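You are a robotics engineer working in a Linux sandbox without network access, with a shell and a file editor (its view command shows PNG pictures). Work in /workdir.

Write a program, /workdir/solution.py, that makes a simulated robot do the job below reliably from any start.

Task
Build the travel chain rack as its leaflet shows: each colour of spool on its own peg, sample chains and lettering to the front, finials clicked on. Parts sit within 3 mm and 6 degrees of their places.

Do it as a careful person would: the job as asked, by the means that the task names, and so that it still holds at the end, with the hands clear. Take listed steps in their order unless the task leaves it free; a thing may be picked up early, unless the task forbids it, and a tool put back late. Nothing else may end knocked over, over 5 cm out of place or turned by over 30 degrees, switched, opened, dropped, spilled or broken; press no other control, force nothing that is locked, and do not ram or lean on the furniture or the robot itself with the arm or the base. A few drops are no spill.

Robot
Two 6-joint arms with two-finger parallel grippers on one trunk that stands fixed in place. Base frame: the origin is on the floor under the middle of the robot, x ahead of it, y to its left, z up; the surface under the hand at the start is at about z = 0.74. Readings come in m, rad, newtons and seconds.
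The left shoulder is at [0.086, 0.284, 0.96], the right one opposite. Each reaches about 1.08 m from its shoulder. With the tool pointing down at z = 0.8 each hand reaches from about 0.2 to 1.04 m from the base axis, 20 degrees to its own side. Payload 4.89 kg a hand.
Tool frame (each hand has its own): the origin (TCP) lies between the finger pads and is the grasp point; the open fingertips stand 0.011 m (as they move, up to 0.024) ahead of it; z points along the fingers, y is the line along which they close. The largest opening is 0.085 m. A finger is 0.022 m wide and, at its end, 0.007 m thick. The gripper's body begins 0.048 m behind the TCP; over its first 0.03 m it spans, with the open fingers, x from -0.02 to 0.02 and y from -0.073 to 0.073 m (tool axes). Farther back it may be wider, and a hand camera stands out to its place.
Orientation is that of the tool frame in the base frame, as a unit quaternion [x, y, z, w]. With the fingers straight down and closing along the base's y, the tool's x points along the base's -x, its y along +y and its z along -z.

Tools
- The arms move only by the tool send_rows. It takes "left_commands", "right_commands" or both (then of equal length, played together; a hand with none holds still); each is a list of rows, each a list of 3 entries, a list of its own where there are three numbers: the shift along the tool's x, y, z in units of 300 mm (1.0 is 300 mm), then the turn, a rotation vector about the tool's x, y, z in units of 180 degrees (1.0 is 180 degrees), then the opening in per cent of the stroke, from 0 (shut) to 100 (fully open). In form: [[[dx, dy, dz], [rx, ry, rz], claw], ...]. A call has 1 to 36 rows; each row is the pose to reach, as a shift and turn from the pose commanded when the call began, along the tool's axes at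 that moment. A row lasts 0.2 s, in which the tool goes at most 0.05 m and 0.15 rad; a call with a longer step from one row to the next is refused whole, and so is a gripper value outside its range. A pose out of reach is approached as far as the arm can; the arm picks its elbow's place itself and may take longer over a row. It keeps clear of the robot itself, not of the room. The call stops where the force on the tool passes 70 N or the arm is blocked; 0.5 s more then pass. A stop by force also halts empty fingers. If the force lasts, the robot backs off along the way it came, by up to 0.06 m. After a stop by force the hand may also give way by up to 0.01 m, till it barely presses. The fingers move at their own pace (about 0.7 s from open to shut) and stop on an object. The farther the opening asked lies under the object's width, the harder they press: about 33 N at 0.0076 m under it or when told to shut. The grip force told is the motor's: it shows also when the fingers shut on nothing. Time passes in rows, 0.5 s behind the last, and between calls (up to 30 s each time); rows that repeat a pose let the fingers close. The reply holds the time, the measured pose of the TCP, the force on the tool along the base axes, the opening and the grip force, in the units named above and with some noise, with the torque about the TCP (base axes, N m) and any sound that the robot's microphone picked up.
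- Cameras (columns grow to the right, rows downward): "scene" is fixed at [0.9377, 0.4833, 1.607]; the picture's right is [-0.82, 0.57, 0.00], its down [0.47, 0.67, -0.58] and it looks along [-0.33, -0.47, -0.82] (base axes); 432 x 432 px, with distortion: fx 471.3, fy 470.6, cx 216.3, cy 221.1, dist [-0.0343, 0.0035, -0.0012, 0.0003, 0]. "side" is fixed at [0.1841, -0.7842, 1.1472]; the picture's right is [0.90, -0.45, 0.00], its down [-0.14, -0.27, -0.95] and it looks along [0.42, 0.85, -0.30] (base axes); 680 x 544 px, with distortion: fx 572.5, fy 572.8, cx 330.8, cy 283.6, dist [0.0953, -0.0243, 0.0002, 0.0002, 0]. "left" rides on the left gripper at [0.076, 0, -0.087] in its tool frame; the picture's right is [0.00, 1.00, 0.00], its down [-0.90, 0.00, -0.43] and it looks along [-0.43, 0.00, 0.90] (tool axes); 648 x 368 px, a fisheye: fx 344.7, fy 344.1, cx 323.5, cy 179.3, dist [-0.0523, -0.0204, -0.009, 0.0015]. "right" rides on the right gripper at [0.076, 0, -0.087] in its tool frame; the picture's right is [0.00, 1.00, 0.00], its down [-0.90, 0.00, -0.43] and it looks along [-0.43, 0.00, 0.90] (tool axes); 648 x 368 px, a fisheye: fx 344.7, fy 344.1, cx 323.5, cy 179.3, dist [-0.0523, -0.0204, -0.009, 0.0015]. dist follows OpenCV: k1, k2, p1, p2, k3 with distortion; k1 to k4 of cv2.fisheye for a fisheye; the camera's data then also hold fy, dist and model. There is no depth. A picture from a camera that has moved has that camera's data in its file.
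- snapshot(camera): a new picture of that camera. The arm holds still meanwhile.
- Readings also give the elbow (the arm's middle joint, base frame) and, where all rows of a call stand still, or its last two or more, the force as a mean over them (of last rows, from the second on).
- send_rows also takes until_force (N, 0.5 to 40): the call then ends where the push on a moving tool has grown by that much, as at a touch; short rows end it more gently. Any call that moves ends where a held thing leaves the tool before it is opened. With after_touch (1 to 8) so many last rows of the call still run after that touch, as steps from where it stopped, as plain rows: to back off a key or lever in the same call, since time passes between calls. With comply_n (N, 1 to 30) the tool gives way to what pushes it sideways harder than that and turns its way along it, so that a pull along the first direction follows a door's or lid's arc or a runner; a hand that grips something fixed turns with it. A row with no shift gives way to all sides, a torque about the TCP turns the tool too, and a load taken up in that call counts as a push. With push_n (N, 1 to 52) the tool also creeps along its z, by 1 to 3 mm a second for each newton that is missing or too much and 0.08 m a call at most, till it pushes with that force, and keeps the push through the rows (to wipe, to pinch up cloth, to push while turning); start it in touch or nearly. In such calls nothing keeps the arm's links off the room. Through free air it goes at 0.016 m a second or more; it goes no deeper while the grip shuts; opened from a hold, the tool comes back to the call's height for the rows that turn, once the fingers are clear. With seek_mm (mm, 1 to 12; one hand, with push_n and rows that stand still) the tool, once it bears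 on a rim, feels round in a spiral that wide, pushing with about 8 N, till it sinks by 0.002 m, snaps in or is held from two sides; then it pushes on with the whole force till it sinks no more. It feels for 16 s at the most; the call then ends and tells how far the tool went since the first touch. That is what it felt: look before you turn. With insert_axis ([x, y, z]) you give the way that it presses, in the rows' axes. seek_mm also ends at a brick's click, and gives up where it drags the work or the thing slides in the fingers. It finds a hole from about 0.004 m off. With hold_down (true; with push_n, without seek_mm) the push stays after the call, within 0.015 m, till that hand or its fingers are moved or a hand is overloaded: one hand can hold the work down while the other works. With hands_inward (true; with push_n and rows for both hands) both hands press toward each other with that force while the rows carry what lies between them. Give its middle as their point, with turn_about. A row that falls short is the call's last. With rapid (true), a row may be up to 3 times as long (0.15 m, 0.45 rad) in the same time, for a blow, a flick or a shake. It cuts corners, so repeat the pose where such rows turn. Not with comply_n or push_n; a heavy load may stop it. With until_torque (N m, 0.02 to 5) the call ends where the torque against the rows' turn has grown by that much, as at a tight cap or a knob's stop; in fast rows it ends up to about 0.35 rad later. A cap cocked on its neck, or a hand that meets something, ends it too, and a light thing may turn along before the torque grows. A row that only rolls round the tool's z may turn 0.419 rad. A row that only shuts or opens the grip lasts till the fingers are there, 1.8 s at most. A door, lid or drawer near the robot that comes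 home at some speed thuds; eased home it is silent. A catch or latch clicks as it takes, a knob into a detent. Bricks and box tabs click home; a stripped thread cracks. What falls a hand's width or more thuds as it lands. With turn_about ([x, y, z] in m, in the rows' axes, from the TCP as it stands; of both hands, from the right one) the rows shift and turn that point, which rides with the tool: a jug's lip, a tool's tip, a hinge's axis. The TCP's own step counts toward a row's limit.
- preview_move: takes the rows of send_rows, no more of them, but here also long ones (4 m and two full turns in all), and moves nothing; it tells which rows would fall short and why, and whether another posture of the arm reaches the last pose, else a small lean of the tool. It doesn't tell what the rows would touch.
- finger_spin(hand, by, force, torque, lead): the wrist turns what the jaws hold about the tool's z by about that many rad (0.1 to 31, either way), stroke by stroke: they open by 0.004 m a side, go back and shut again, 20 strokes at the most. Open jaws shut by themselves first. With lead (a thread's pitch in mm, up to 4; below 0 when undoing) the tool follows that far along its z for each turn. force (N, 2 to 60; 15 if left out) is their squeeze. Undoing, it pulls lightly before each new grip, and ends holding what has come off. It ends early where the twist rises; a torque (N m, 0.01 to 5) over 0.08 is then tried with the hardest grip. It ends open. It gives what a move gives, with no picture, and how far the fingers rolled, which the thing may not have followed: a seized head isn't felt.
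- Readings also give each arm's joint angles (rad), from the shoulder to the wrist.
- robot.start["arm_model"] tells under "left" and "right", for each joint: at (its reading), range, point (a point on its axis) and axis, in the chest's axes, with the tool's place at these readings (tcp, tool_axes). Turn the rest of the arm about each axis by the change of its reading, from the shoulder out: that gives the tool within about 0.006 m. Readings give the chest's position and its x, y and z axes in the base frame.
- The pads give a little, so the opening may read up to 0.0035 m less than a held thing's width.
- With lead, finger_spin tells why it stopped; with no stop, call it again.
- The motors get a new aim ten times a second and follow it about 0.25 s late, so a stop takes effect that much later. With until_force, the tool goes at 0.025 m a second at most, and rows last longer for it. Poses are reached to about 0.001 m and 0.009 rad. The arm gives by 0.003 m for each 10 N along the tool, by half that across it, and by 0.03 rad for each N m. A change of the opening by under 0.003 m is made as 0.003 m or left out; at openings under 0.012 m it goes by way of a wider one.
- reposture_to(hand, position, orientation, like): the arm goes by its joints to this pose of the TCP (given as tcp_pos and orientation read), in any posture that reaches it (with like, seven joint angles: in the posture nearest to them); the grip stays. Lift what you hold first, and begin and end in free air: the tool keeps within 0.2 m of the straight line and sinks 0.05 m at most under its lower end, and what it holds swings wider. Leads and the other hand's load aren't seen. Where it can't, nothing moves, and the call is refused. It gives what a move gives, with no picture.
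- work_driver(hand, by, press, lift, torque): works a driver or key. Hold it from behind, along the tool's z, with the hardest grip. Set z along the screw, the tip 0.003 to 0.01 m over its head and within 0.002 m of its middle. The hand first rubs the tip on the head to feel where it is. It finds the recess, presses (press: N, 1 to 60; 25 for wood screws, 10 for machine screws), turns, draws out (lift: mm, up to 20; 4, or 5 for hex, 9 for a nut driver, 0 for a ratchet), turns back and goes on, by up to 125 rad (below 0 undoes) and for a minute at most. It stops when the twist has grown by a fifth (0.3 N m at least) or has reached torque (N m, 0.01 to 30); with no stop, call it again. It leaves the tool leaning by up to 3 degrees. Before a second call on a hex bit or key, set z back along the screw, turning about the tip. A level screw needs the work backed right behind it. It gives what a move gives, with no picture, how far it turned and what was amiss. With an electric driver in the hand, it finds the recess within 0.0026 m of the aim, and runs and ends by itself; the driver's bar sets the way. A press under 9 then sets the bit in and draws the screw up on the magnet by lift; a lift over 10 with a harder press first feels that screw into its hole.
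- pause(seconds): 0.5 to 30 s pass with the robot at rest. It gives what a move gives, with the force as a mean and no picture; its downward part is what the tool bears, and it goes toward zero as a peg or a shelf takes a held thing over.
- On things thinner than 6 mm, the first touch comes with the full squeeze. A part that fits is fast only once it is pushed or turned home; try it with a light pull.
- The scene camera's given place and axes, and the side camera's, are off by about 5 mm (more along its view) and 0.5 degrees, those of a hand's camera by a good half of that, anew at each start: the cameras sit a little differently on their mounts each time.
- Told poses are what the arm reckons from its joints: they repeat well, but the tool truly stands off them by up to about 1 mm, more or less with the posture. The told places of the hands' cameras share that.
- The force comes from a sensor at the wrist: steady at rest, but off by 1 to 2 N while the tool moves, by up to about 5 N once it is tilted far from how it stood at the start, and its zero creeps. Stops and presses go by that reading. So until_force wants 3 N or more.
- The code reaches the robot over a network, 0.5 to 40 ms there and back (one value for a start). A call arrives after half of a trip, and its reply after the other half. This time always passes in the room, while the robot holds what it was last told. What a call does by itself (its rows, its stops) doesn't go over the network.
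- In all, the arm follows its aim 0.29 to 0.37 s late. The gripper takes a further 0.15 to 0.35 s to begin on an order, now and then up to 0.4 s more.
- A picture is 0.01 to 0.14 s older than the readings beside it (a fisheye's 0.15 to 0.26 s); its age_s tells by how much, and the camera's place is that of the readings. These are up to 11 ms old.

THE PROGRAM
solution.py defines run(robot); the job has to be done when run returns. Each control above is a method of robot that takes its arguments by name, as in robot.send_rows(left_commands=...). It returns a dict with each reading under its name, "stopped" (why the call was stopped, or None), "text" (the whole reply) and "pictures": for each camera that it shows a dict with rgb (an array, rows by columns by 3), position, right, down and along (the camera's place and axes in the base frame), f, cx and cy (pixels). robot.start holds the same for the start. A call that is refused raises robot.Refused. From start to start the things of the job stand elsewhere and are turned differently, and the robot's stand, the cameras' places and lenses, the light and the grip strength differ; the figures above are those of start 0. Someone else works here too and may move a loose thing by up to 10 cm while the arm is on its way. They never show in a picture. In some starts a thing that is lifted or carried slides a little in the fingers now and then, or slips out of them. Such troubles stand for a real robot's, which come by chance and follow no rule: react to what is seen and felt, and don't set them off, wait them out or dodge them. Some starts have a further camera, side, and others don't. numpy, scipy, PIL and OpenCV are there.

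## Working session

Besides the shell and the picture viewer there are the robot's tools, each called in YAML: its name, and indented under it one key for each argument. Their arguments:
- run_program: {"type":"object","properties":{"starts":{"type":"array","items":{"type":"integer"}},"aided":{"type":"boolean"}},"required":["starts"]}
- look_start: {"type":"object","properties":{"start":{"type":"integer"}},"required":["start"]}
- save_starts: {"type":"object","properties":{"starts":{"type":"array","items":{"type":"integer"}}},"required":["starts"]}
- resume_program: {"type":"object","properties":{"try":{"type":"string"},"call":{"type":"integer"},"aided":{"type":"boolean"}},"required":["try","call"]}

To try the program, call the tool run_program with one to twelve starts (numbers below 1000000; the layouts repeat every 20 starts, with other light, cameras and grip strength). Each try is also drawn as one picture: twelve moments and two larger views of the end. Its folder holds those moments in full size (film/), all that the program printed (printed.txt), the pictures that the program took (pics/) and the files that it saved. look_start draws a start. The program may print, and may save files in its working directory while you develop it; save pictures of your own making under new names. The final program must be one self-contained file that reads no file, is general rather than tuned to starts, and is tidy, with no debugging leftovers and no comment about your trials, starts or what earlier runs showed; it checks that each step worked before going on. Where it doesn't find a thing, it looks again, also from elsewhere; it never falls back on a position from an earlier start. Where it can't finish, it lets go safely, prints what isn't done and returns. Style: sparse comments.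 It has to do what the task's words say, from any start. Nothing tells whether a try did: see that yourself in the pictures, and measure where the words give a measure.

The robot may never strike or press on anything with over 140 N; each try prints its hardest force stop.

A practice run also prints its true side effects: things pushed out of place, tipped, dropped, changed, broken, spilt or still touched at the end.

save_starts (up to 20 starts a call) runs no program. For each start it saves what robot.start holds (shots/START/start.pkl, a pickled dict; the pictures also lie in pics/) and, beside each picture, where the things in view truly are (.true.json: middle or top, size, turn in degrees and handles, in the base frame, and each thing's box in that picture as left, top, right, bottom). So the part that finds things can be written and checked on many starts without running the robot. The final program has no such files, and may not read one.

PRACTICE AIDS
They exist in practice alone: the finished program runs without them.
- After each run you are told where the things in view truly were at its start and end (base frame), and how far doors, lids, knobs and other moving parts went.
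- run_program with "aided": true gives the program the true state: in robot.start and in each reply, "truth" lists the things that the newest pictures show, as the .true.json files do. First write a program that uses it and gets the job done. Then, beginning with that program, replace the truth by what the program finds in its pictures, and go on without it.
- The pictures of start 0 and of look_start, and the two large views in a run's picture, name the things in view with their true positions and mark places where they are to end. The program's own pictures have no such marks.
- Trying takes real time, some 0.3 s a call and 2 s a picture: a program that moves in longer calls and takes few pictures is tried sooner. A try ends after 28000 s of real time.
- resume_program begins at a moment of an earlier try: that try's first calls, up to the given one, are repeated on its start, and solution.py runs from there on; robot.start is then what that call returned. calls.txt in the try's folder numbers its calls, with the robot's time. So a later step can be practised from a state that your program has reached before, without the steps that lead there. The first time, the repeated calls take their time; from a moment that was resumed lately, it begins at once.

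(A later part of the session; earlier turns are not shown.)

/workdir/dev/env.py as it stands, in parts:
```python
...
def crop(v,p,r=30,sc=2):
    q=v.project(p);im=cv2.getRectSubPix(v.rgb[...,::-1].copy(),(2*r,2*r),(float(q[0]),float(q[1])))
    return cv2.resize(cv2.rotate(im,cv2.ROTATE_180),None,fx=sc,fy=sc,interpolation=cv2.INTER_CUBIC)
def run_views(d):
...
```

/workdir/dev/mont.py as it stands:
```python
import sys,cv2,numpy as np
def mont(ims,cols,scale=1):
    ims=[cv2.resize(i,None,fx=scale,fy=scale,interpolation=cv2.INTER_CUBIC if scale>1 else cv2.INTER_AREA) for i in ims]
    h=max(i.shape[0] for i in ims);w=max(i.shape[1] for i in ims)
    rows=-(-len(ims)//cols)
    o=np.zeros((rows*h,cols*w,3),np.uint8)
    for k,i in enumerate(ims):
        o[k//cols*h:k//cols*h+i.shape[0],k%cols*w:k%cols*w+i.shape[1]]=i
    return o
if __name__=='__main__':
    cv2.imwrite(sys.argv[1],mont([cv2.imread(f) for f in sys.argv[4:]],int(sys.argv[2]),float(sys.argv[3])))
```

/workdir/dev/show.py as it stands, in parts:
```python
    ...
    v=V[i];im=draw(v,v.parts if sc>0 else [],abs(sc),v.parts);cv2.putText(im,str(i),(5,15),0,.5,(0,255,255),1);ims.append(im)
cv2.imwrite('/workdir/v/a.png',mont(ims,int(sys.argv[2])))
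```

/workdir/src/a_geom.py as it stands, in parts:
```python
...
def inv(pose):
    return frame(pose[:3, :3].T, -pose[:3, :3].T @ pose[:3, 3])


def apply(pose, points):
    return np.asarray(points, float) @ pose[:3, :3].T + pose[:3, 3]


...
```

run_program:
  starts: [60,62,75,76,66,78,65,72]

```text
start 60: the program ran to its end; ended at 688 s after 330 calls; force stops 0; side effects: none; picture: runs/012_start60/film.png
truly, at the start (base frame, m): travel rack base middle [0.679, 0.048, 0.75], turned -89.0 degrees; stepped plywood cheek middle [0.738, 0.274, 0.849], turned -91.0 degrees; stepped plywood cheek middle [0.737, 0.214, 0.849], turned -91.0 degrees; peg shelf middle [0.56, -0.231, 0.758], turned -81.0 degrees; velvet sample bar middle [0.697, -0.224, 0.766], turned -88.0 degrees; peg shelf middle [0.639, -0.212, 0.758], turned -88.0 degrees; velvet sample bar middle [0.801, -0.198, 0.766], turned -103.0 degrees; red painted spool middle [0.564, 0.073, 0.762], turned 104.0 degrees; blue painted spool middle [0.456, 0.239, 0.762], turned -38.0 degrees; yellow painted spool middle [0.505, -0.01, 0.762], turned 97.0 degrees; green painted spool middle [0.446, 0.183, 0.762], turned 64.0 degrees; black painted spool middle [0.499, 0.091, 0.762], turned 109.0 degrees; pink painted spool middle [0.563, -0.051, 0.762], turned 78.0 degrees; white painted spool middle [0.446, 0.29, 0.762], turned 106.0 degrees; purple painted spool middle [0.525, 0.154, 0.762], turned 102.0 degrees; grooved top rail middle [0.418, -0.009, 0.747], turned -103.0 degrees
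truly, at the end (base frame, m): travel rack base middle [0.679, 0.048, 0.75], turned -89.0 degrees; stepped plywood cheek middle [0.682, -0.042, 0.851], turned -88.0 degrees; stepped plywood cheek middle [0.677, 0.138, 0.851], turned -88.0 degrees; peg shelf middle [0.649, 0.047, 0.819], turned -88.0 degrees; velvet sample bar middle [0.684, 0.048, 0.844], turned -89.0 degrees; peg shelf middle [0.715, 0.049, 0.864], turned -88.0 degrees; velvet sample bar middle [0.618, 0.046, 0.799], turned -88.0 degrees; red painted spool middle [0.648, 0.106, 0.833], turned 136.0 degrees; blue painted spool middle [0.649, 0.067, 0.833], turned -97.0 degrees; yellow painted spool middle [0.65, 0.026, 0.833], turned 159.0 degrees; green painted spool middle [0.651, -0.014, 0.833], turned 124.0 degrees; black painted spool middle [0.713, 0.108, 0.878], turned 171.0 degrees; pink painted spool middle [0.715, 0.069, 0.878], turned 52.0 degrees; white painted spool middle [0.716, 0.029, 0.878], turned 77.0 degrees; purple painted spool middle [0.717, -0.012, 0.878], turned 53.0 degrees; grooved top rail middle [0.746, 0.05, 0.938], turned -88.0 degrees
the yellow spool has been moved; trying again

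start 62: the program ran to its end; ended at 899 s after 412 calls; force stops 0; side effects: none; picture: runs/012_start62/film.png
truly, at the start (base frame, m): travel rack base middle [0.739, 0.006, 0.75], turned 78.0 degrees; stepped plywood cheek middle [0.779, 0.253, 0.849], turned -95.0 degrees; stepped plywood cheek middle [0.773, 0.193, 0.849], turned -95.0 degrees; peg shelf middle [0.479, -0.024, 0.758], turned 77.0 degrees; velvet sample bar middle [0.8, -0.245, 0.766], turned -90.0 degrees; peg shelf middle [0.597, -0.294, 0.758], turned -55.0 degrees; velvet sample bar middle [0.95, -0.246, 0.766], turned 129.0 degrees; red painted spool middle [0.594, 0.034, 0.762], turned 91.0 degrees; blue painted spool middle [0.533, 0.221, 0.762], turned 99.0 degrees; yellow painted spool middle [0.587, -0.148, 0.762], turned 86.0 degrees; green painted spool middle [0.615, 0.197, 0.762], turned 88.0 degrees; black painted spool middle [0.573, 0.13, 0.762], turned 103.0 degrees; pink painted spool middle [0.594, -0.042, 0.762], turned 114.0 degrees; white painted spool middle [0.525, 0.328, 0.762], turned 95.0 degrees; purple painted spool middle [0.607, 0.077, 0.762], turned 90.0 degrees; grooved top rail middle [0.737, -0.281, 0.747], turned 88.0 degrees
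truly, at the end (base frame, m): travel rack base middle [0.738, 0.006, 0.75], turned 77.0 degrees; stepped plywood cheek middle [0.719, -0.082, 0.851], turned 77.0 degrees; stepped plywood cheek middle [0.758, 0.093, 0.851], turned 77.0 degrees; peg shelf middle [0.769, -0.001, 0.819], turned 77.0 degrees; velvet sample bar middle [0.734, 0.006, 0.844], turned 78.0 degrees; peg shelf middle [0.705, 0.013, 0.864], turned -103.0 degrees; velvet sample bar middle [0.797, -0.008, 0.799], turned 77.0 degrees; red painted spool middle [0.755, -0.06, 0.833], turned 99.0 degrees; blue painted spool middle [0.764, -0.02, 0.833], turned 71.0 degrees; yellow painted spool middle [0.773, 0.019, 0.833], turned 146.0 degrees; green painted spool middle [0.782, 0.057, 0.833], turned 135.0 degrees; black painted spool middle [0.691, -0.046, 0.878], turned 130.0 degrees; pink painted spool middle [0.701, -0.006, 0.878], turned 101.0 degrees; white painted spool middle [0.708, 0.033, 0.878], turned 22.0 degrees; purple painted spool middle [0.718, 0.072, 0.878], turned -12.0 degrees; grooved top rail middle [0.674, 0.02, 0.938], turned 77.0 degrees
the cheek does not go onto its seat; trying again
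the red spool has been moved; trying again
the sign slipped out; trying again
there is no way to take and place the sign; trying again
there is no way to take and place the sign; trying again
there is no way to take and place the sign; trying again
there is no way to take and place the sign; trying again
there is no way to take and place the sign; trying again
there is no way to take and place the sign; trying again
there is no way to take and place the sign; trying again
stopping: the sign takes too many tries
not done: sign

start 75: the program ran to its end; ended at 821 s after 361 calls; force stops 0; side effects: none; picture: runs/012_start75/film.png
truly, at the start (base frame, m): travel rack base middle [0.799, -0.1, 0.75], turned -93.0 degrees; stepped plywood cheek middle [0.837, 0.159, 0.849], turned -89.0 degrees; stepped plywood cheek middle [0.839, 0.099, 0.849], turned -89.0 degrees; peg shelf middle [0.623, -0.388, 0.758], turned 116.0 degrees; velvet sample bar middle [0.837, -0.44, 0.766], turned -87.0 degrees; peg shelf middle [0.727, -0.361, 0.758], turned -90.0 degrees; velvet sample bar middle [1.038, -0.394, 0.766], turned 16.0 degrees; red painted spool middle [0.605, -0.061, 0.762], turned 66.0 degrees; blue painted spool middle [0.586, 0.108, 0.762], turned 90.0 degrees; yellow painted spool middle [0.598, -0.184, 0.762], turned 97.0 degrees; green painted spool middle [0.66, 0.133, 0.762], turned 67.0 degrees; black painted spool middle [0.67, 0.064, 0.762], turned 89.0 degrees; pink painted spool middle [0.654, -0.108, 0.762], turned 86.0 degrees; white painted spool middle [0.571, 0.211, 0.762], turned 76.0 degrees; purple painted spool middle [0.59, -0.123, 0.762], turned -97.0 degrees; grooved top rail middle [0.793, -0.386, 0.747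], turned -88.0 degrees
truly, at the end (base frame, m): travel rack base middle [0.799, -0.1, 0.75], turned -93.0 degrees; stepped plywood cheek middle [0.804, -0.01, 0.851], turned -93.0 degrees; stepped plywood cheek middle [0.794, -0.19, 0.851], turned -93.0 degrees; peg shelf middle [0.768, -0.099, 0.819], turned -93.0 degrees; velvet sample bar middle [0.738, -0.096, 0.799], turned -93.0 degrees; peg shelf middle [0.834, -0.102, 0.864], turned 87.0 degrees; velvet sample bar middle [0.803, -0.1, 0.844], turned -93.0 degrees; red painted spool middle [0.772, -0.039, 0.833], turned 48.0 degrees; blue painted spool middle [0.769, -0.079, 0.833], turned 20.0 degrees; yellow painted spool middle [0.767, -0.118, 0.833], turned 33.0 degrees; green painted spool middle [0.765, -0.159, 0.833], turned 78.0 degrees; black painted spool middle [0.837, -0.043, 0.878], turned 86.0 degrees; pink painted spool middle [0.835, -0.082, 0.878], turned 124.0 degrees; white painted spool middle [0.833, -0.122, 0.878], turned 88.0 degrees; purple painted spool middle [0.831, -0.162, 0.878], turned -175.0 degrees; grooved top rail middle [0.864, -0.104, 0.938], turned 87.0 degrees
the bar slipped out; trying again
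the bar slipped out; trying again

start 76: the program ran to its end; ended at 939 s after 422 calls; force stops 0; side effects: none; picture: runs/012_start76/film.png
truly, at the start (base frame, m): travel rack base middle [0.791, -0.039, 0.75], turned 92.0 degrees; stepped plywood cheek middle [0.865, 0.204, 0.849], turned -95.0 degrees; stepped plywood cheek middle [0.859, 0.145, 0.849], turned -95.0 degrees; peg shelf middle [0.669, -0.29, 0.758], turned -82.0 degrees; velvet sample bar middle [0.84, -0.29, 0.766], turned -94.0 degrees; peg shelf middle [0.564, -0.269, 0.758], turned -97.0 degrees; velvet sample bar middle [0.921, -0.243, 0.766], turned -84.0 degrees; red painted spool middle [0.65, -0.018, 0.762], turned -60.0 degrees; blue painted spool middle [0.564, 0.132, 0.762], turned 14.0 degrees; yellow painted spool middle [0.63, -0.13, 0.762], turned 86.0 degrees; green painted spool middle [0.688, 0.154, 0.762], turned 97.0 degrees; black painted spool middle [0.583, -0.023, 0.762], turned 120.0 degrees; pink painted spool middle [0.623, -0.079, 0.762], turned 78.0 degrees; white painted spool middle [0.682, 0.292, 0.762], turned 66.0 degrees; purple painted spool middle [0.604, 0.043, 0.762], turned 101.0 degrees; grooved top rail middle [0.746, -0.33, 0.747], turned -90.0 degrees
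truly, at the end (base frame, m): travel rack base middle [0.791, -0.039, 0.75], turned 92.0 degrees; stepped plywood cheek middle [0.794, -0.13, 0.851], turned 92.0 degrees; stepped plywood cheek middle [0.788, 0.051, 0.851], turned 92.0 degrees; peg shelf middle [0.756, -0.041, 0.864], turned 92.0 degrees; velvet sample bar middle [0.787, -0.04, 0.844], turned 92.0 degrees; peg shelf middle [0.822, -0.038, 0.819], turned -88.0 degrees; velvet sample bar middle [0.852, -0.038, 0.799], turned 92.0 degrees; red painted spool middle [0.824, -0.098, 0.833], turned -88.0 degrees; blue painted spool middle [0.823, -0.058, 0.833], turned 9.0 degrees; yellow painted spool middle [0.821, -0.019, 0.833], turned 115.0 degrees; green painted spool middle [0.82, 0.022, 0.833], turned 115.0 degrees; black painted spool middle [0.758, -0.101, 0.878], turned 123.0 degrees; pink painted spool middle [0.757, -0.061, 0.878], turned 94.0 degrees; white painted spool middle [0.755, -0.021, 0.878], turned -97.0 degrees; purple painted spool middle [0.753, 0.018, 0.878], turned 73.0 degrees; grooved top rail middle [0.726, -0.041, 0.938], turned -88.0 degrees
the fingers missed the finial; trying again
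the finial does not click; trying again
the finial does not click; trying again

start 66: the program ran to its end; ended at 701 s after 316 calls; force stops 0; side effects: none; picture: runs/012_start66/film.png
truly, at the start (base frame, m): travel rack base middle [0.649, -0.064, 0.75], turned -8.0 degrees; stepped plywood cheek middle [0.689, 0.186, 0.849], turned -88.0 degrees; stepped plywood cheek middle [0.692, 0.126, 0.849], turned -88.0 degrees; peg shelf middle [0.36, -0.173, 0.758], turned -19.0 degrees; velvet sample bar middle [0.698, -0.307, 0.766], turned -99.0 degrees; peg shelf middle [0.528, -0.383, 0.758], turned -84.0 degrees; velvet sample bar middle [0.879, -0.343, 0.766], turned -130.0 degrees; red painted spool middle [0.537, 0.085, 0.762], turned 134.0 degrees; blue painted spool middle [0.504, 0.216, 0.762], turned 89.0 degrees; yellow painted spool middle [0.548, -0.221, 0.762], turned 99.0 degrees; green painted spool middle [0.465, 0.144, 0.762], turned 153.0 degrees; black painted spool middle [0.432, -0.001, 0.762], turned 115.0 degrees; pink painted spool middle [0.452, -0.076, 0.762], turned 99.0 degrees; white painted spool middle [0.588, 0.32, 0.762], turned 51.0 degrees; purple painted spool middle [0.475, 0.085, 0.762], turned 117.0 degrees; grooved top rail middle [0.625, -0.288, 0.747], turned -92.0 degrees
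truly, at the end (base frame, m): travel rack base middle [0.649, -0.064, 0.75], turned -8.0 degrees; stepped plywood cheek middle [0.739, -0.076, 0.851], turned -8.0 degrees; stepped plywood cheek middle [0.56, -0.052, 0.851], turned -8.0 degrees; peg shelf middle [0.646, -0.094, 0.819], turned -8.0 degrees; velvet sample bar middle [0.65, -0.059, 0.844], turned -8.0 degrees; peg shelf middle [0.655, -0.029, 0.864], turned -8.0 degrees; velvet sample bar middle [0.641, -0.124, 0.799], turned -8.0 degrees; red painted spool middle [0.587, -0.085, 0.833], turned 149.0 degrees; blue painted spool middle [0.626, -0.091, 0.833], turned 81.0 degrees; yellow painted spool middle [0.666, -0.097, 0.833], turned 61.0 degrees; green painted spool middle [0.705, -0.102, 0.833], turned 59.0 degrees; black painted spool middle [0.595, -0.021, 0.878], turned 62.0 degrees; pink painted spool middle [0.635, -0.026, 0.878], turned 90.0 degrees; white painted spool middle [0.674, -0.032, 0.878], turned -77.0 degrees; purple painted spool middle [0.714, -0.037, 0.878], turned 91.0 degrees; grooved top rail middle [0.658, 0.001, 0.938], turned 172.0 degrees
the finial has been moved; trying again

start 78: the program ran to its end; ended at 848 s after 389 calls; force stops 0; side effects: none; picture: runs/012_start78/film.png
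truly, at the start (base frame, m): travel rack base middle [0.695, 0.011, 0.75], turned -94.0 degrees; stepped plywood cheek middle [0.744, 0.236, 0.849], turned -97.0 degrees; stepped plywood cheek middle [0.736, 0.176, 0.849], turned -97.0 degrees; peg shelf middle [0.579, -0.255, 0.758], turned -92.0 degrees; velvet sample bar middle [0.751, -0.276, 0.766], turned -104.0 degrees; peg shelf middle [0.48, -0.27, 0.758], turned 74.0 degrees; velvet sample bar middle [0.817, -0.185, 0.766], turned -93.0 degrees; red painted spool middle [0.541, 0.04, 0.762], turned 88.0 degrees; blue painted spool middle [0.471, 0.261, 0.762], turned 80.0 degrees; yellow painted spool middle [0.491, -0.074, 0.762], turned 40.0 degrees; green painted spool middle [0.455, 0.088, 0.762], turned -158.0 degrees; black painted spool middle [0.576, 0.158, 0.762], turned 97.0 degrees; pink painted spool middle [0.553, -0.026, 0.762], turned 31.0 degrees; white painted spool middle [0.645, 0.363, 0.762], turned 101.0 degrees; purple painted spool middle [0.534, 0.091, 0.762], turned 95.0 degrees; grooved top rail middle [0.682, -0.278, 0.747], turned -89.0 degrees
truly, at the end (base frame, m): travel rack base middle [0.695, 0.011, 0.75], turned -94.0 degrees; stepped plywood cheek middle [0.689, -0.079, 0.851], turned -94.0 degrees; stepped plywood cheek middle [0.701, 0.1, 0.851], turned -94.0 degrees; peg shelf middle [0.665, 0.013, 0.819], turned -94.0 degrees; velvet sample bar middle [0.634, 0.015, 0.799], turned -94.0 degrees; peg shelf middle [0.73, 0.008, 0.864], turned 86.0 degrees; velvet sample bar middle [0.699, 0.011, 0.844], turned -94.0 degrees; red painted spool middle [0.668, 0.072, 0.833], turned 108.0 degrees; blue painted spool middle [0.666, 0.033, 0.833], turned 31.0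 degrees; yellow painted spool middle [0.664, -0.007, 0.833], turned 110.0 degrees; green painted spool middle [0.661, -0.047, 0.833], turned -86.0 degrees; black painted spool middle [0.734, 0.068, 0.878], turned 139.0 degrees; pink painted spool middle [0.731, 0.028, 0.878], turned 2.0 degrees; white painted spool middle [0.729, -0.011, 0.878], turned 22.0 degrees; purple painted spool middle [0.727, -0.052, 0.878], turned 62.0 degrees; grooved top rail middle [0.761, 0.006, 0.938], turned -93.0 degrees
the finial does not click; trying again
the finial does not click; trying again
the finial does not click; trying again

start 65: the program ran to its end; ended at 647 s after 310 calls; force stops 0; side effects: none; picture: runs/012_start65/film.png
truly, at the start (base frame, m): travel rack base middle [0.731, 0.01, 0.75], turned -78.0 degrees; stepped plywood cheek middle [0.772, 0.262, 0.849], turned -89.0 degrees; stepped plywood cheek middle [0.773, 0.202, 0.849], turned -89.0 degrees; peg shelf middle [0.414, -0.129, 0.758], turned 90.0 degrees; velvet sample bar middle [0.755, -0.25, 0.766], turned 95.0 degrees; peg shelf middle [0.594, -0.262, 0.758], turned -81.0 degrees; velvet sample bar middle [0.832, -0.24, 0.766], turned -94.0 degrees; red painted spool middle [0.519, 0.04, 0.762], turned -52.0 degrees; blue painted spool middle [0.466, 0.215, 0.762], turned 69.0 degrees; yellow painted spool middle [0.575, 0.027, 0.762], turned 84.0 degrees; green painted spool middle [0.592, 0.26, 0.762], turned 59.0 degrees; black painted spool middle [0.478, 0.109, 0.762], turned 119.0 degrees; pink painted spool middle [0.547, -0.1, 0.762], turned -161.0 degrees; white painted spool middle [0.538, 0.289, 0.762], turned 94.0 degrees; purple painted spool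 middle [0.533, 0.143, 0.762], turned -36.0 degrees; grooved top rail middle [0.666, -0.312, 0.747], turned 93.0 degrees
truly, at the end (base frame, m): travel rack base middle [0.731, 0.01, 0.75], turned -78.0 degrees; stepped plywood cheek middle [0.749, -0.078, 0.851], turned -78.0 degrees; stepped plywood cheek middle [0.713, 0.098, 0.851], turned -78.0 degrees; peg shelf middle [0.765, 0.017, 0.864], turned 101.0 degrees; velvet sample bar middle [0.735, 0.011, 0.844], turned -78.0 degrees; peg shelf middle [0.701, 0.004, 0.819], turned -78.0 degrees; velvet sample bar middle [0.672, -0.002, 0.799], turned -78.0 degrees; red painted spool middle [0.689, 0.063, 0.833], turned -11.0 degrees; blue painted spool middle [0.696, 0.023, 0.833], turned 50.0 degrees; yellow painted spool middle [0.704, -0.015, 0.833], turned 80.0 degrees; green painted spool middle [0.713, -0.055, 0.833], turned 116.0 degrees; black painted spool middle [0.753, 0.076, 0.878], turned 175.0 degrees; pink painted spool middle [0.761, 0.037, 0.878], turned -179.0 degrees; white painted spool middle [0.769, -0.002, 0.878], turned 18.0 degrees; purple painted spool middle [0.776, -0.041, 0.878], turned -70.0 degrees; grooved top rail middle [0.795, 0.024, 0.938], turned 102.0 degrees

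start 72: the program ran to its end; ended at 867 s after 396 calls; force stops 0; side effects: none; picture: runs/012_start72/film.png
truly, at the start (base frame, m): travel rack base middle [0.711, 0.1, 0.75], turned 171.0 degrees; stepped plywood cheek middle [0.758, 0.335, 0.849], turned -85.0 degrees; stepped plywood cheek middle [0.763, 0.276, 0.849], turned -85.0 degrees; peg shelf middle [0.622, -0.185, 0.758], turned -91.0 degrees; velvet sample bar middle [0.757, -0.174, 0.766], turned -101.0 degrees; peg shelf middle [0.488, -0.168, 0.758], turned -135.0 degrees; velvet sample bar middle [0.814, -0.17, 0.766], turned -89.0 degrees; red painted spool middle [0.518, 0.133, 0.762], turned 99.0 degrees; blue painted spool middle [0.604, 0.261, 0.762], turned 57.0 degrees; yellow painted spool middle [0.531, 0.025, 0.762], turned 85.0 degrees; green painted spool middle [0.442, 0.23, 0.762], turned 111.0 degrees; black painted spool middle [0.537, 0.239, 0.762], turned 66.0 degrees; pink painted spool middle [0.538, 0.071, 0.762], turned 173.0 degrees; white painted spool middle [0.465, 0.317, 0.762], turned 93.0 degrees; purple painted spool middle [0.555, 0.187, 0.762], turned 59.0 degrees; grooved top rail middle [0.678, -0.164, 0.747], turned -94.0 degrees
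truly, at the end (base frame, m): travel rack base middle [0.711, 0.1, 0.75], turned 171.0 degrees; stepped plywood cheek middle [0.622, 0.113, 0.851], turned 171.0 degrees; stepped plywood cheek middle [0.8, 0.086, 0.851], turned 171.0 degrees; peg shelf middle [0.706, 0.065, 0.864], turned -9.0 degrees; velvet sample bar middle [0.71, 0.095, 0.844], turned 172.0 degrees; peg shelf middle [0.716, 0.13, 0.819], turned 171.0 degrees; velvet sample bar middle [0.72, 0.16, 0.799], turned 171.0 degrees; red painted spool middle [0.775, 0.12, 0.833], turned 14.0 degrees; blue painted spool middle [0.736, 0.127, 0.833], turned -11.0 degrees; yellow painted spool middle [0.696, 0.133, 0.833], turned 74.0 degrees; green painted spool middle [0.657, 0.139, 0.833], turned 72.0 degrees; black painted spool middle [0.765, 0.057, 0.878], turned 57.0 degrees; pink painted spool middle [0.725, 0.062, 0.878], turned 120.0 degrees; white painted spool middle [0.687, 0.068, 0.878], turned 71.0 degrees; purple painted spool middle [0.647, 0.074, 0.878], turned 74.0 degrees; grooved top rail middle [0.701, 0.035, 0.938], turned 171.0 degrees
the finial does not click; trying again
the finial does not click; trying again
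the finial does not click; trying again
```

```bash
cd /workdir && export OMP_NUM_THREADS=1 && cat > dev/ends.py <<'E'
from env import *
# crops of the rack in the last four views
ims=[]
for d in sorted(glob.glob(f'/workdir/runs/{sys.argv[1]}')):
    V=run_views(d.split('/')[-1]);P=[v.parts for v in V if v.parts][-1];b=[p for p in P if p.kind=='base'][0]
    V=sorted(V[-4:],key=lambda v:apply(inv(b.pose),v.eye)[1])
    for v in (V[0],V[-1]):
        im=crop(v,apply(b.pose,(0,30,150)),120,1.3);cv2.putText(im,d.split('start')[1],(5,15),0,.5,(0,255,255),1);ims.append(im)
cv2.imwrite('/workdir/v/a.png',mont(ims,4))
E
python dev/ends.py '012_*'; grep -n -A0 -E "pressed|TROUBLE" runs/012_start7[268]/log.txt | cut -c1-150
```

```text
runs/012_start72/log.txt:363:574s v75 pressed 12 975.50 [-1.1 0.40 11.8] []
--
runs/012_start72/log.txt:366:579s v75 pressed 20 970.90 [-1.4 0.90 13.9] []
--
runs/012_start72/log.txt:369:585s v75 pressed 28 971.10 [-1.4 0.70 2.8] []
--
runs/012_start72/log.txt:372:592s v75 pressed 38 971.20 [-1.6 1.1 3.5] []
--
runs/012_start72/log.txt:375:595s v75 TROUBLE the finial does not click
--
runs/012_start72/log.txt:400:650s v79 pressed 12 977.00 [0.30 0.50 12.2] []
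--
runs/012_start72/log.txt:403:655s v79 pressed 20 972.50 [0.30 0.50 12.5] []
--
runs/012_start72/log.txt:406:661s v79 pressed 28 971.30 [1.1 -0.10 4.1] []
--
runs/012_start72/log.txt:409:669s v79 pressed 38 970.70 [0.70 -2.3 5.1] ['snap']
--
runs/012_start72/log.txt:433:699s v83 pressed 12 976.70 [-0.10 0.50 2.6] []
--
runs/012_start72/log.txt:436:704s v83 pressed 20 970.60 [0.30 0.70 12.4] []
--
runs/012_start72/log.txt:439:710s v83 pressed 28 969.60 [-0.20 0.10 2.5] []
--
runs/012_start72/log.txt:442:717s v83 pressed 38 969.50 [-0.20 -0.10 3.5] []
--
runs/012_start72/log.txt:445:720s v83 TROUBLE the finial does not click
--
runs/012_start72/log.txt:470:752s v87 pressed 12 976.60 [-0.30 0.50 1.0] []
--
runs/012_start72/log.txt:473:757s v87 pressed 20 971.70 [-0.30 0.80 13.5] []
--
runs/012_start72/log.txt:476:763s v87 pressed 28 969.70 [-0.10 0.00 1.5] []
--
runs/012_start72/log.txt:479:770s v87 pressed 38 969.50 [-0.40 0.10 3.2] []
--
runs/012_start72/log.txt:482:774s v87 TROUBLE the finial does not click
--
runs/012_start72/log.txt:507:805s v91 pressed 12 977.00 [-0.20 0.50 1.7] []
--
runs/012_start72/log.txt:510:810s v91 pressed 20 971.70 [-0.40 0.90 14.4] []
--
runs/012_start72/log.txt:513:816s v91 pressed 28 969.30 [0.10 0.60 1.1] ['snap']
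--
runs/012_start76/log.txt:417:677s v77 pressed 12 975.80 [-0.90 -0.10 12.6] []
--
runs/012_start76/log.txt:420:682s v77 pressed 20 972.20 [-1.4 0.70 14.9] []
--
runs/012_start76/log.txt:423:689s v77 pressed 28 970.60 [-4.5 1.1 28.3] ['snap']
--
runs/012_start76/log.txt:437:711s v79 TROUBLE the fingers missed the finial
--
runs/012_start76/log.txt:464:762s v86 pressed 12 976.20 [-1.4 -0.50 12.9] []
--
runs/012_start76/log.txt:467:767s v86 pressed 20 971.00 [-1.3 -0.10 12.6] []
--
runs/012_start76/log.txt:470:774s v86 pressed 28 969.40 [-2.9 -0.10 3.3] []
--
runs/012_start76/log.txt:473:781s v86 pressed 38 969.20 [-2.2 0.30 3.1] []
--
runs/012_start76/log.txt:476:785s v86 TROUBLE the finial does not click
--
runs/012_start76/log.txt:501:817s v90 pressed 12 976.70 [-0.10 -0.30 2.1] []
--
runs/012_start76/log.txt:504:822s v90 pressed 20 972.00 [-0.10 0.00 12.3] []
--
runs/012_start76/log.txt:507:828s v90 pressed 28 969.10 [-1.4 0.20 26.8] []
--
runs/012_start76/log.txt:510:835s v90 pressed 38 969.40 [-0.30 0.70 4.0] []
--
runs/012_start76/log.txt:513:839s v90 TROUBLE the finial does not click
--
runs/012_start76/log.txt:538:870s v94 pressed 12 977.50 [-0.50 0.50 1.2] []
--
runs/012_start76/log.txt:541:875s v94 pressed 20 972.50 [-2.1 0.80 13.3] ['snap']
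--
runs/012_start78/log.txt:358:567s v75 pressed 12 975.80 [0.80 0.10 13.7] []
--
runs/012_start78/log.txt:361:573s v75 pressed 20 971.90 [0.50 -0.10 14.5] []
--
runs/012_start78/log.txt:364:579s v75 pressed 28 972.10 [-0.30 -0.20 3.8] []
--
runs/012_start78/log.txt:367:587s v75 pressed 38 971.40 [-0.10 0.10 37.4] []
--
runs/012_start78/log.txt:370:591s v75 TROUBLE the finial does not click
--
runs/012_start78/log.txt:395:629s v79 pressed 12 977.20 [-0.90 0.20 13.2] []
--
runs/012_start78/log.txt:398:635s v79 pressed 20 970.80 [-1.2 -0.40 13.8] []
--
runs/012_start78/log.txt:401:641s v79 pressed 28 969.80 [-1.6 0.10 4.1] []
--
runs/012_start78/log.txt:404:649s v79 pressed 38 969.50 [-1.6 -0.10 3.8] []
--
runs/012_start78/log.txt:407:653s v79 TROUBLE the finial does not click
--
runs/012_start78/log.txt:433:696s v83 pressed 12 977.00 [0.00 0.10 1.7] []
--
runs/012_start78/log.txt:436:701s v83 pressed 20 972.80 [-0.60 0.20 15.2] ['snap']
--
runs/012_start78/log.txt:461:737s v87 pressed 12 976.00 [0.30 -0.30 13.9] []
--
runs/012_start78/log.txt:464:742s v87 pressed 20 971.20 [-0.90 0.00 13.2] []
--
runs/012_start78/log.txt:467:748s v87 pressed 28 969.50 [-0.30 -0.20 3.2] []
--
runs/012_start78/log.txt:470:756s v87 pressed 38 969.50 [-0.80 -0.50 3.4] []
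--
runs/012_start78/log.txt:473:760s v87 TROUBLE the finial does not click
--
runs/012_start78/log.txt:498:792s v91 pressed 12 976.80 [-0.90 -0.30 13.7] []
--
runs/012_start78/log.txt:501:798s v91 pressed 20 972.00 [-0.30 0.00 14.9] ['snap']
```

View /workdir/v/a.png

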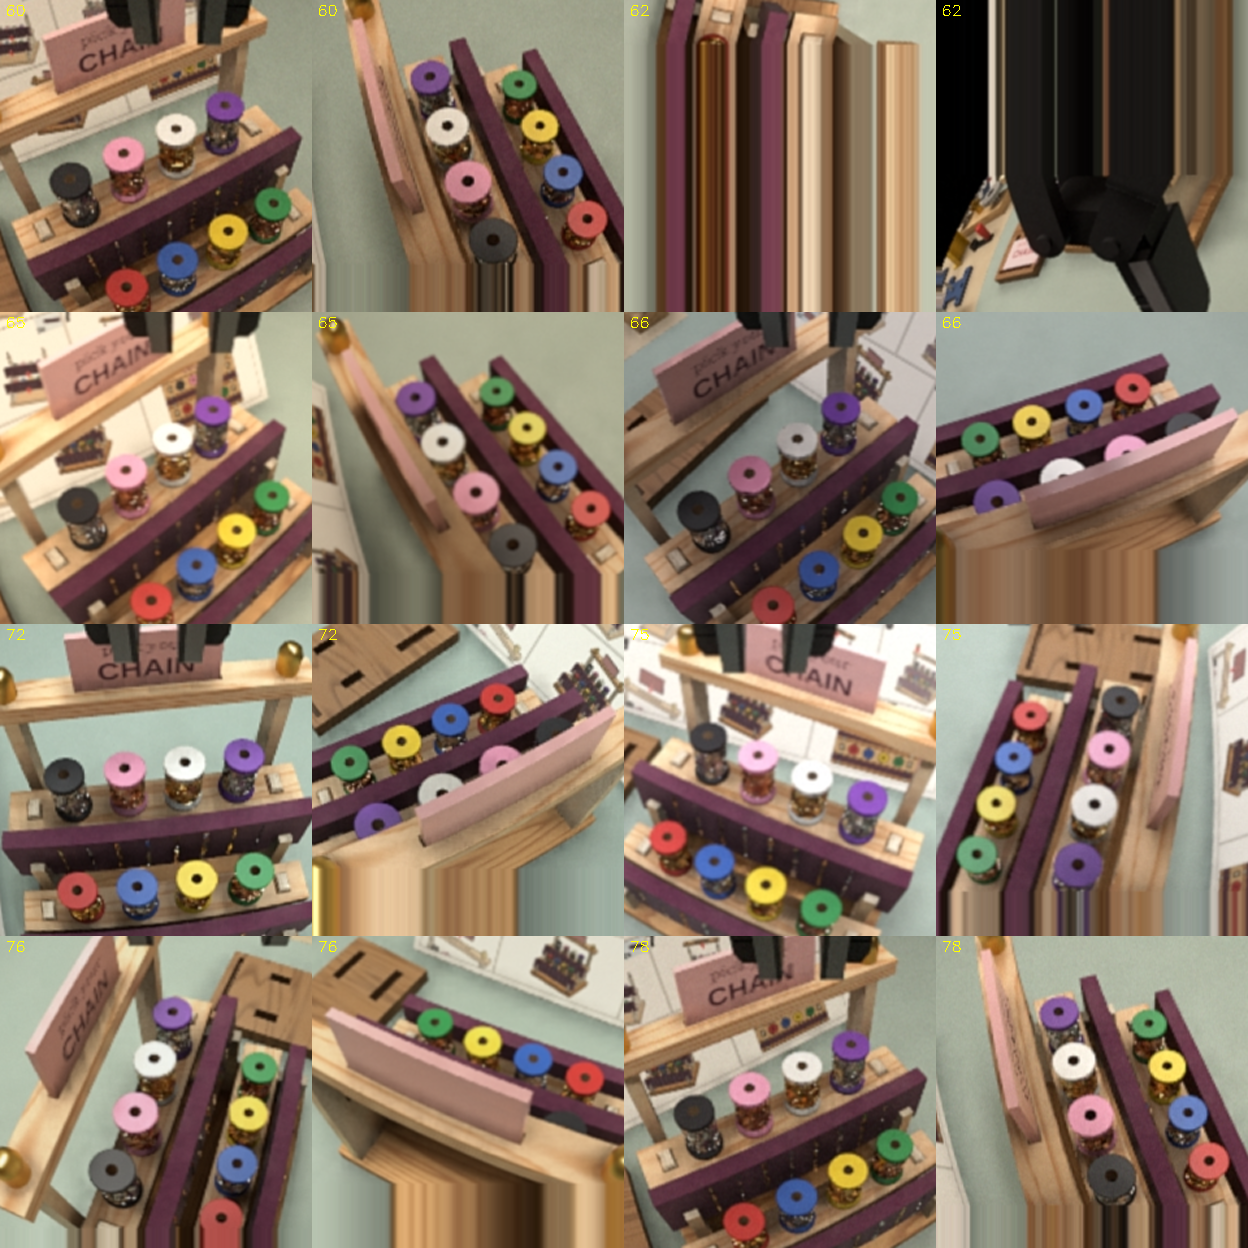

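```bash
cd /workdir && sed -n 343,376p runs/012_start72/log.txt | cut -c1-230; echo; sed -n 400,412p runs/012_start72/log.txt | cut -c1-230; echo; grep -h -B1 pressed runs/012_start6[056]/log.txt runs/012_start75/log.txt | grep -v '^--' | cut -c1-200
```

```text
514s v72 confirm rail 1 0.92 [-0.31 0.61 0.00 -0.00 0.00 -0.19]
514s v72 == plan finial to (90, 66, 205) cost 2.16 left [0.00 0.00 17.8] (c1.1 lean 10 open 38 drop 0 roll 99 str 634) (c0.2 lean 10 open 22 drop 0 roll 1 str 657)
549s v72    move 250 r 18 [330.6 -620.6 1099.4] err [0.60 -0.60 -0.60] F [0.20 -0.40 0.10] w 30.00  
554s v72    move 251 l 25 [803.7 445.9 815.8] err [-0.31 1.9 -0.10] F [-0.40 0.55 0.49] w 45.20  
554s v73 confirm finial 1 0.91 [0.14 0.04 -0.00 -0.00 -0.00 -0.00]
556s v73    move 253 l 1 [803.7 445.9 815.8] err [-0.22 1.3 -0.07] F [-0.58 0.52 0.79] w 37.80  
558s v73    move 254 l 2 [803.6 444.8 771.0] err [-0.45 0.92 0.10] F [-0.70 0.60 0.80] w 37.80 {'until_force': 6} 
560s v73    move 255 l 1 [803.6 444.8 771.0] err [-0.32 0.64 0.07] F [-0.81 0.60 0.70] w 16.80  
560s v73    move 256 l 2 [803.5 445.1 792.9] err [-0.10 0.30 -0.10] F [-0.80 0.80 -0.20] w 16.80  
566s v73    move 257 l 22 [614.1 47.4 1008.6] err [0.30 0.02 -1.00] F [-1.1 0.54 -0.16] w 16.80  
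566s v74 in hand 0.96 [-0.34 -0.07 0.00 0.02 -0.00 0.01] 0.97 [-1.0 -0.07 0.77 0.02 0.69 0.02] 16.80
566s v74 confirm base 16 0.90 [0.84 -0.61 -0.00 0.00 0.00 -0.00]
566s v74 confirm cheek 1 0.69 [0.02 0.87 0.00 -0.00 0.00 -0.00]
568s v74    move 259 l 5 [613.1 47.9 989.9] err [0.47 0.45 0.24] F [-0.96 0.40 0.10] w 16.80 {'until_force': 5} 
568s v75 in hand 0.90 [-0.03 -0.04 0.01 0.01 -0.00 0.01] 0.90 [-0.59 -0.04 0.68 0.02 0.35 0.01] 16.80
568s v75 confirm base 16 0.94 [-0.14 0.04 -0.00 0.00 0.00 -0.08]
568s v75 confirm cheek 1 0.41 [-0.05 0.05 -0.00 0.00 0.00 0.00]
572s v75    move 261 l 12 [612.9 47.3 977.4] err [0.22 -0.27 3.8] F [-1.3 0.50 1.1] w 16.80 {'until_force': 6} {'stopped': 'stopped in row 12 (left hand): touch'}
572s v75 inserted [0.00 0.00 0.00] 1.33 [0.31 -0.16 1.3] [-1.4 -0.07 1.1]
574s v75    move 262 l 9 [613.0 47.2 975.5] err [0.10 -0.10 5.3] F [-1.1 0.40 11.8] w 16.80 {'until_force': 12} 
574s v75 pressed 12 975.50 [-1.1 0.40 11.8] []
576s v75    move 263 l 4 [612.6 47.3 977.6] err [-0.40 0.10 -1.4] F [-1.1 0.25 -0.28] w 16.80  
579s v75    move 264 l 15 [613.3 46.9 970.9] err [0.70 -0.40 5.3] F [-1.4 0.90 13.9] w 16.40 {'until_force': 20} 
579s v75 pressed 20 970.90 [-1.4 0.90 13.9] []
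581s v75    move 265 l 4 [613.4 46.8 971.9] err [0.10 -0.10 -3.2] F [-1.1 0.37 -0.02] w 16.40  
585s v75    move 266 l 21 [614.2 46.5 971.1] err [0.80 -0.30 16.0] F [-1.4 0.70 2.8] w 16.40 {'until_force': 28} {'stopped': 'stopped in row 17 (left hand): touch'}
585s v75 pressed 28 971.10 [-1.4 0.70 2.8] []
586s v75    move 267 l 3 [613.3 46.6 971.3] err [-0.90 0.10 -0.64] F [-0.98 0.28 1.2] w 16.40  
592s v75    move 268 l 29 [614.2 46.4 971.2] err [0.90 -0.20 22.7] F [-1.6 1.1 3.5] w 16.40 {'until_force': 38} {'stopped': 'stopped in row 26 (left hand): touch'}
592s v75 pressed 38 971.20 [-1.6 1.1 3.5] []
593s v75    move 269 l 3 [613.1 47.0 971.4] err [-1.1 0.60 -0.85] F [-0.66 0.54 1.3] w 16.40  
595s v75    move 270 l 10 [613.0 46.8 985.2] err [-0.10 -0.20 -1.2] F [-1.0 0.40 -0.90] w 16.40 {'until_force': 4} 
595s v75 TROUBLE the finial does not click
600s v75    move 271 l 16 [520.1 -0.80 795.7] err [-0.83 -0.36 -0.37] F [-1.1 0.46 -0.01] w 16.40  

650s v79 pressed 12 977.00 [0.30 0.50 12.2] []
651s v79    move 289 l 4 [788.1 22.1 978.4] err [-0.10 0.10 -2.3] F [0.23 0.55 0.44] w 16.40  
655s v79    move 290 l 15 [788.2 21.9 972.5] err [0.10 -0.20 6.1] F [0.30 0.50 12.5] w 16.40 {'until_force': 20} 
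655s v79 pressed 20 972.50 [0.30 0.50 12.5] []
656s v79    move 291 l 4 [788.3 22.0 972.8] err [0.10 0.10 -3.5] F [0.12 0.40 1.6] w 16.40  
661s v79    move 292 l 21 [788.3 21.9 971.3] err [0.00 -0.10 15.3] F [1.1 -0.10 4.1] w 16.40 {'until_force': 28} {'stopped': 'stopped in row 21 (left hand): touch'}
661s v79 pressed 28 971.30 [1.1 -0.10 4.1] []
662s v79    move 293 l 3 [787.3 22.2 971.5] err [-1.0 0.30 -1.0] F [0.94 0.30 1.2] w 16.40  
669s v79    move 294 l 29 [786.9 22.7 970.7] err [-0.40 0.50 22.0] F [0.70 -2.3 5.1] w 16.40 {'until_force': 38} {'stopped': 'stopped in row 29 (left hand): touch', 'heard': 'snap'}
669s v79 pressed 38 970.70 [0.70 -2.3 5.1] ['snap']
670s v79    move 295 l 3 [784.9 23.0 970.7] err [-2.0 0.30 -1.5] F [2.3 -0.96 1.8] w 16.40  
672s v79    move 296 l 1 [785.2 23.5 970.8] err [-1.1 0.71 -0.97] F [0.94 -0.29 0.90] w 22.20  
672s v79    move 297 l 2 [784.2 23.8 999.6] err [-1.00 0.30 -1.2] F [0.30 0.30 -0.10] w 22.20  

596s v82    move 280 l 9 [743.1 139.7 977.4] err [0.40 -0.50 7.2] F [-1.8 -0.10 2.2] w 16.80 {'until_force': 12} {'stopped': 'stopped in row 9 (left hand): touch'}
596s v82 pressed 12 977.40 [-1.8 -0.10 2.2] []
601s v82    move 282 l 15 [742.7 139.9 975.9] err [0.20 -0.10 10.4] F [-2.1 -0.60 1.3] w 16.80 {'until_force': 20} {'stopped': 'stopped in row 15 (left hand): touch', 'heard': 'snap'}
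601s v82 pressed 20 975.90 [-2.1 -0.60 1.3] ['snap']
632s v86    move 299 l 9 [748.3 -39.7 976.4] err [0.20 -0.30 7.0] F [-2.1 -0.30 14.2] w 16.80 {'until_force': 12} 
632s v86 pressed 12 976.40 [-2.1 -0.30 14.2] []
637s v86    move 301 l 15 [748.5 -40.3 975.4] err [0.20 -0.20 10.0] F [-2.1 -0.50 1.3] w 16.80 {'until_force': 20} {'stopped': 'stopped in row 15 (left hand): touch', 'heard': 'snap'}
637s v86 pressed 20 975.40 [-2.1 -0.50 1.3] ['snap']
556s v75    move 260 l 9 [810.2 -64.0 977.1] err [0.30 -0.90 7.0] F [0.40 0.20 14.0] w 16.80 {'until_force': 12} 
556s v75 pressed 12 977.10 [0.40 0.20 14.0] []
561s v75    move 262 l 15 [810.6 -64.3 975.8] err [0.20 -0.50 9.8] F [-0.40 0.10 18.8] w 16.80 {'until_force': 20} {'heard': 'snap'}
561s v75 pressed 20 975.80 [-0.40 0.10 18.8] ['snap']
593s v79    move 279 l 9 [777.9 111.1 977.7] err [0.30 -0.40 7.2] F [0.80 0.20 3.3] w 16.80 {'until_force': 12} {'stopped': 'stopped in row 9 (left hand): touch'}
593s v79 pressed 12 977.70 [0.80 0.20 3.3] []
598s v79    move 281 l 15 [777.8 110.9 976.3] err [-0.00 -0.20 10.6] F [-0.80 -1.0 2.7] w 16.80 {'until_force': 20} {'stopped': 'stopped in row 15 (left hand): touch', 'heard': 'snap'}
598s v79 pressed 20 976.30 [-0.80 -1.0 2.7] ['snap']
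607s v80    move 266 l 9 [748.3 -10.7 975.7] err [0.50 0.00 7.0] F [-0.90 -0.20 12.8] w 16.50 {'until_force': 12} 
607s v80 pressed 12 975.70 [-0.90 -0.20 12.8] []
612s v80    move 268 l 15 [748.6 -11.2 974.6] err [0.50 -0.30 10.0] F [-0.60 -0.90 1.6] w 16.50 {'until_force': 20} {'stopped': 'stopped in row 15 (left hand): touch', 'heard': 'snap'}
612s v80 pressed 20 974.60 [-0.60 -0.90 1.6] ['snap']
642s v84    move 285 l 9 [570.1 13.4 978.1] err [0.80 -0.00 7.1] F [-0.40 -0.20 2.4] w 16.70 {'until_force': 12} {'stopped': 'stopped in row 9 (left hand): touch'}
642s v84 pressed 12 978.10 [-0.40 -0.20 2.4] []
648s v84    move 287 l 15 [570.3 13.4 976.8] err [0.30 -0.00 10.6] F [-0.50 -0.20 1.0] w 16.70 {'until_force': 20} {'stopped': 'stopped in row 15 (left hand): touch', 'heard': 'snap'}
648s v84 pressed 20 976.80 [-0.50 -0.20 1.0] ['snap']
707s v89    move 310 l 9 [847.3 -179.8 972.6] err [-0.10 -0.00 6.9] F [0.60 -0.80 9.9] w 16.80 {'until_force': 12} 
707s v89 pressed 12 972.60 [0.60 -0.80 9.9] []
712s v89    move 312 l 15 [848.2 -179.4 970.4] err [0.80 0.30 9.4] F [0.80 -0.80 14.0] w 16.80 {'until_force': 20} {'heard': 'snap'}
712s v89 pressed 20 970.40 [0.80 -0.80 14.0] ['snap']
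752s v93    move 329 l 9 [865.1 -11.5 976.8] err [-0.10 -0.10 6.9] F [-0.90 -0.50 10.3] w 16.80 {'until_force': 12} 
752s v93 pressed 12 976.80 [-0.90 -0.50 10.3] []
757s v93    move 331 l 15 [865.4 -11.1 975.5] err [0.20 0.40 10.3] F [1.3 -1.0 17.8] w 16.80 {'until_force': 20} {'heard': 'snap'}
757s v93 pressed 20 975.50 [1.3 -1.0 17.8] ['snap']
```

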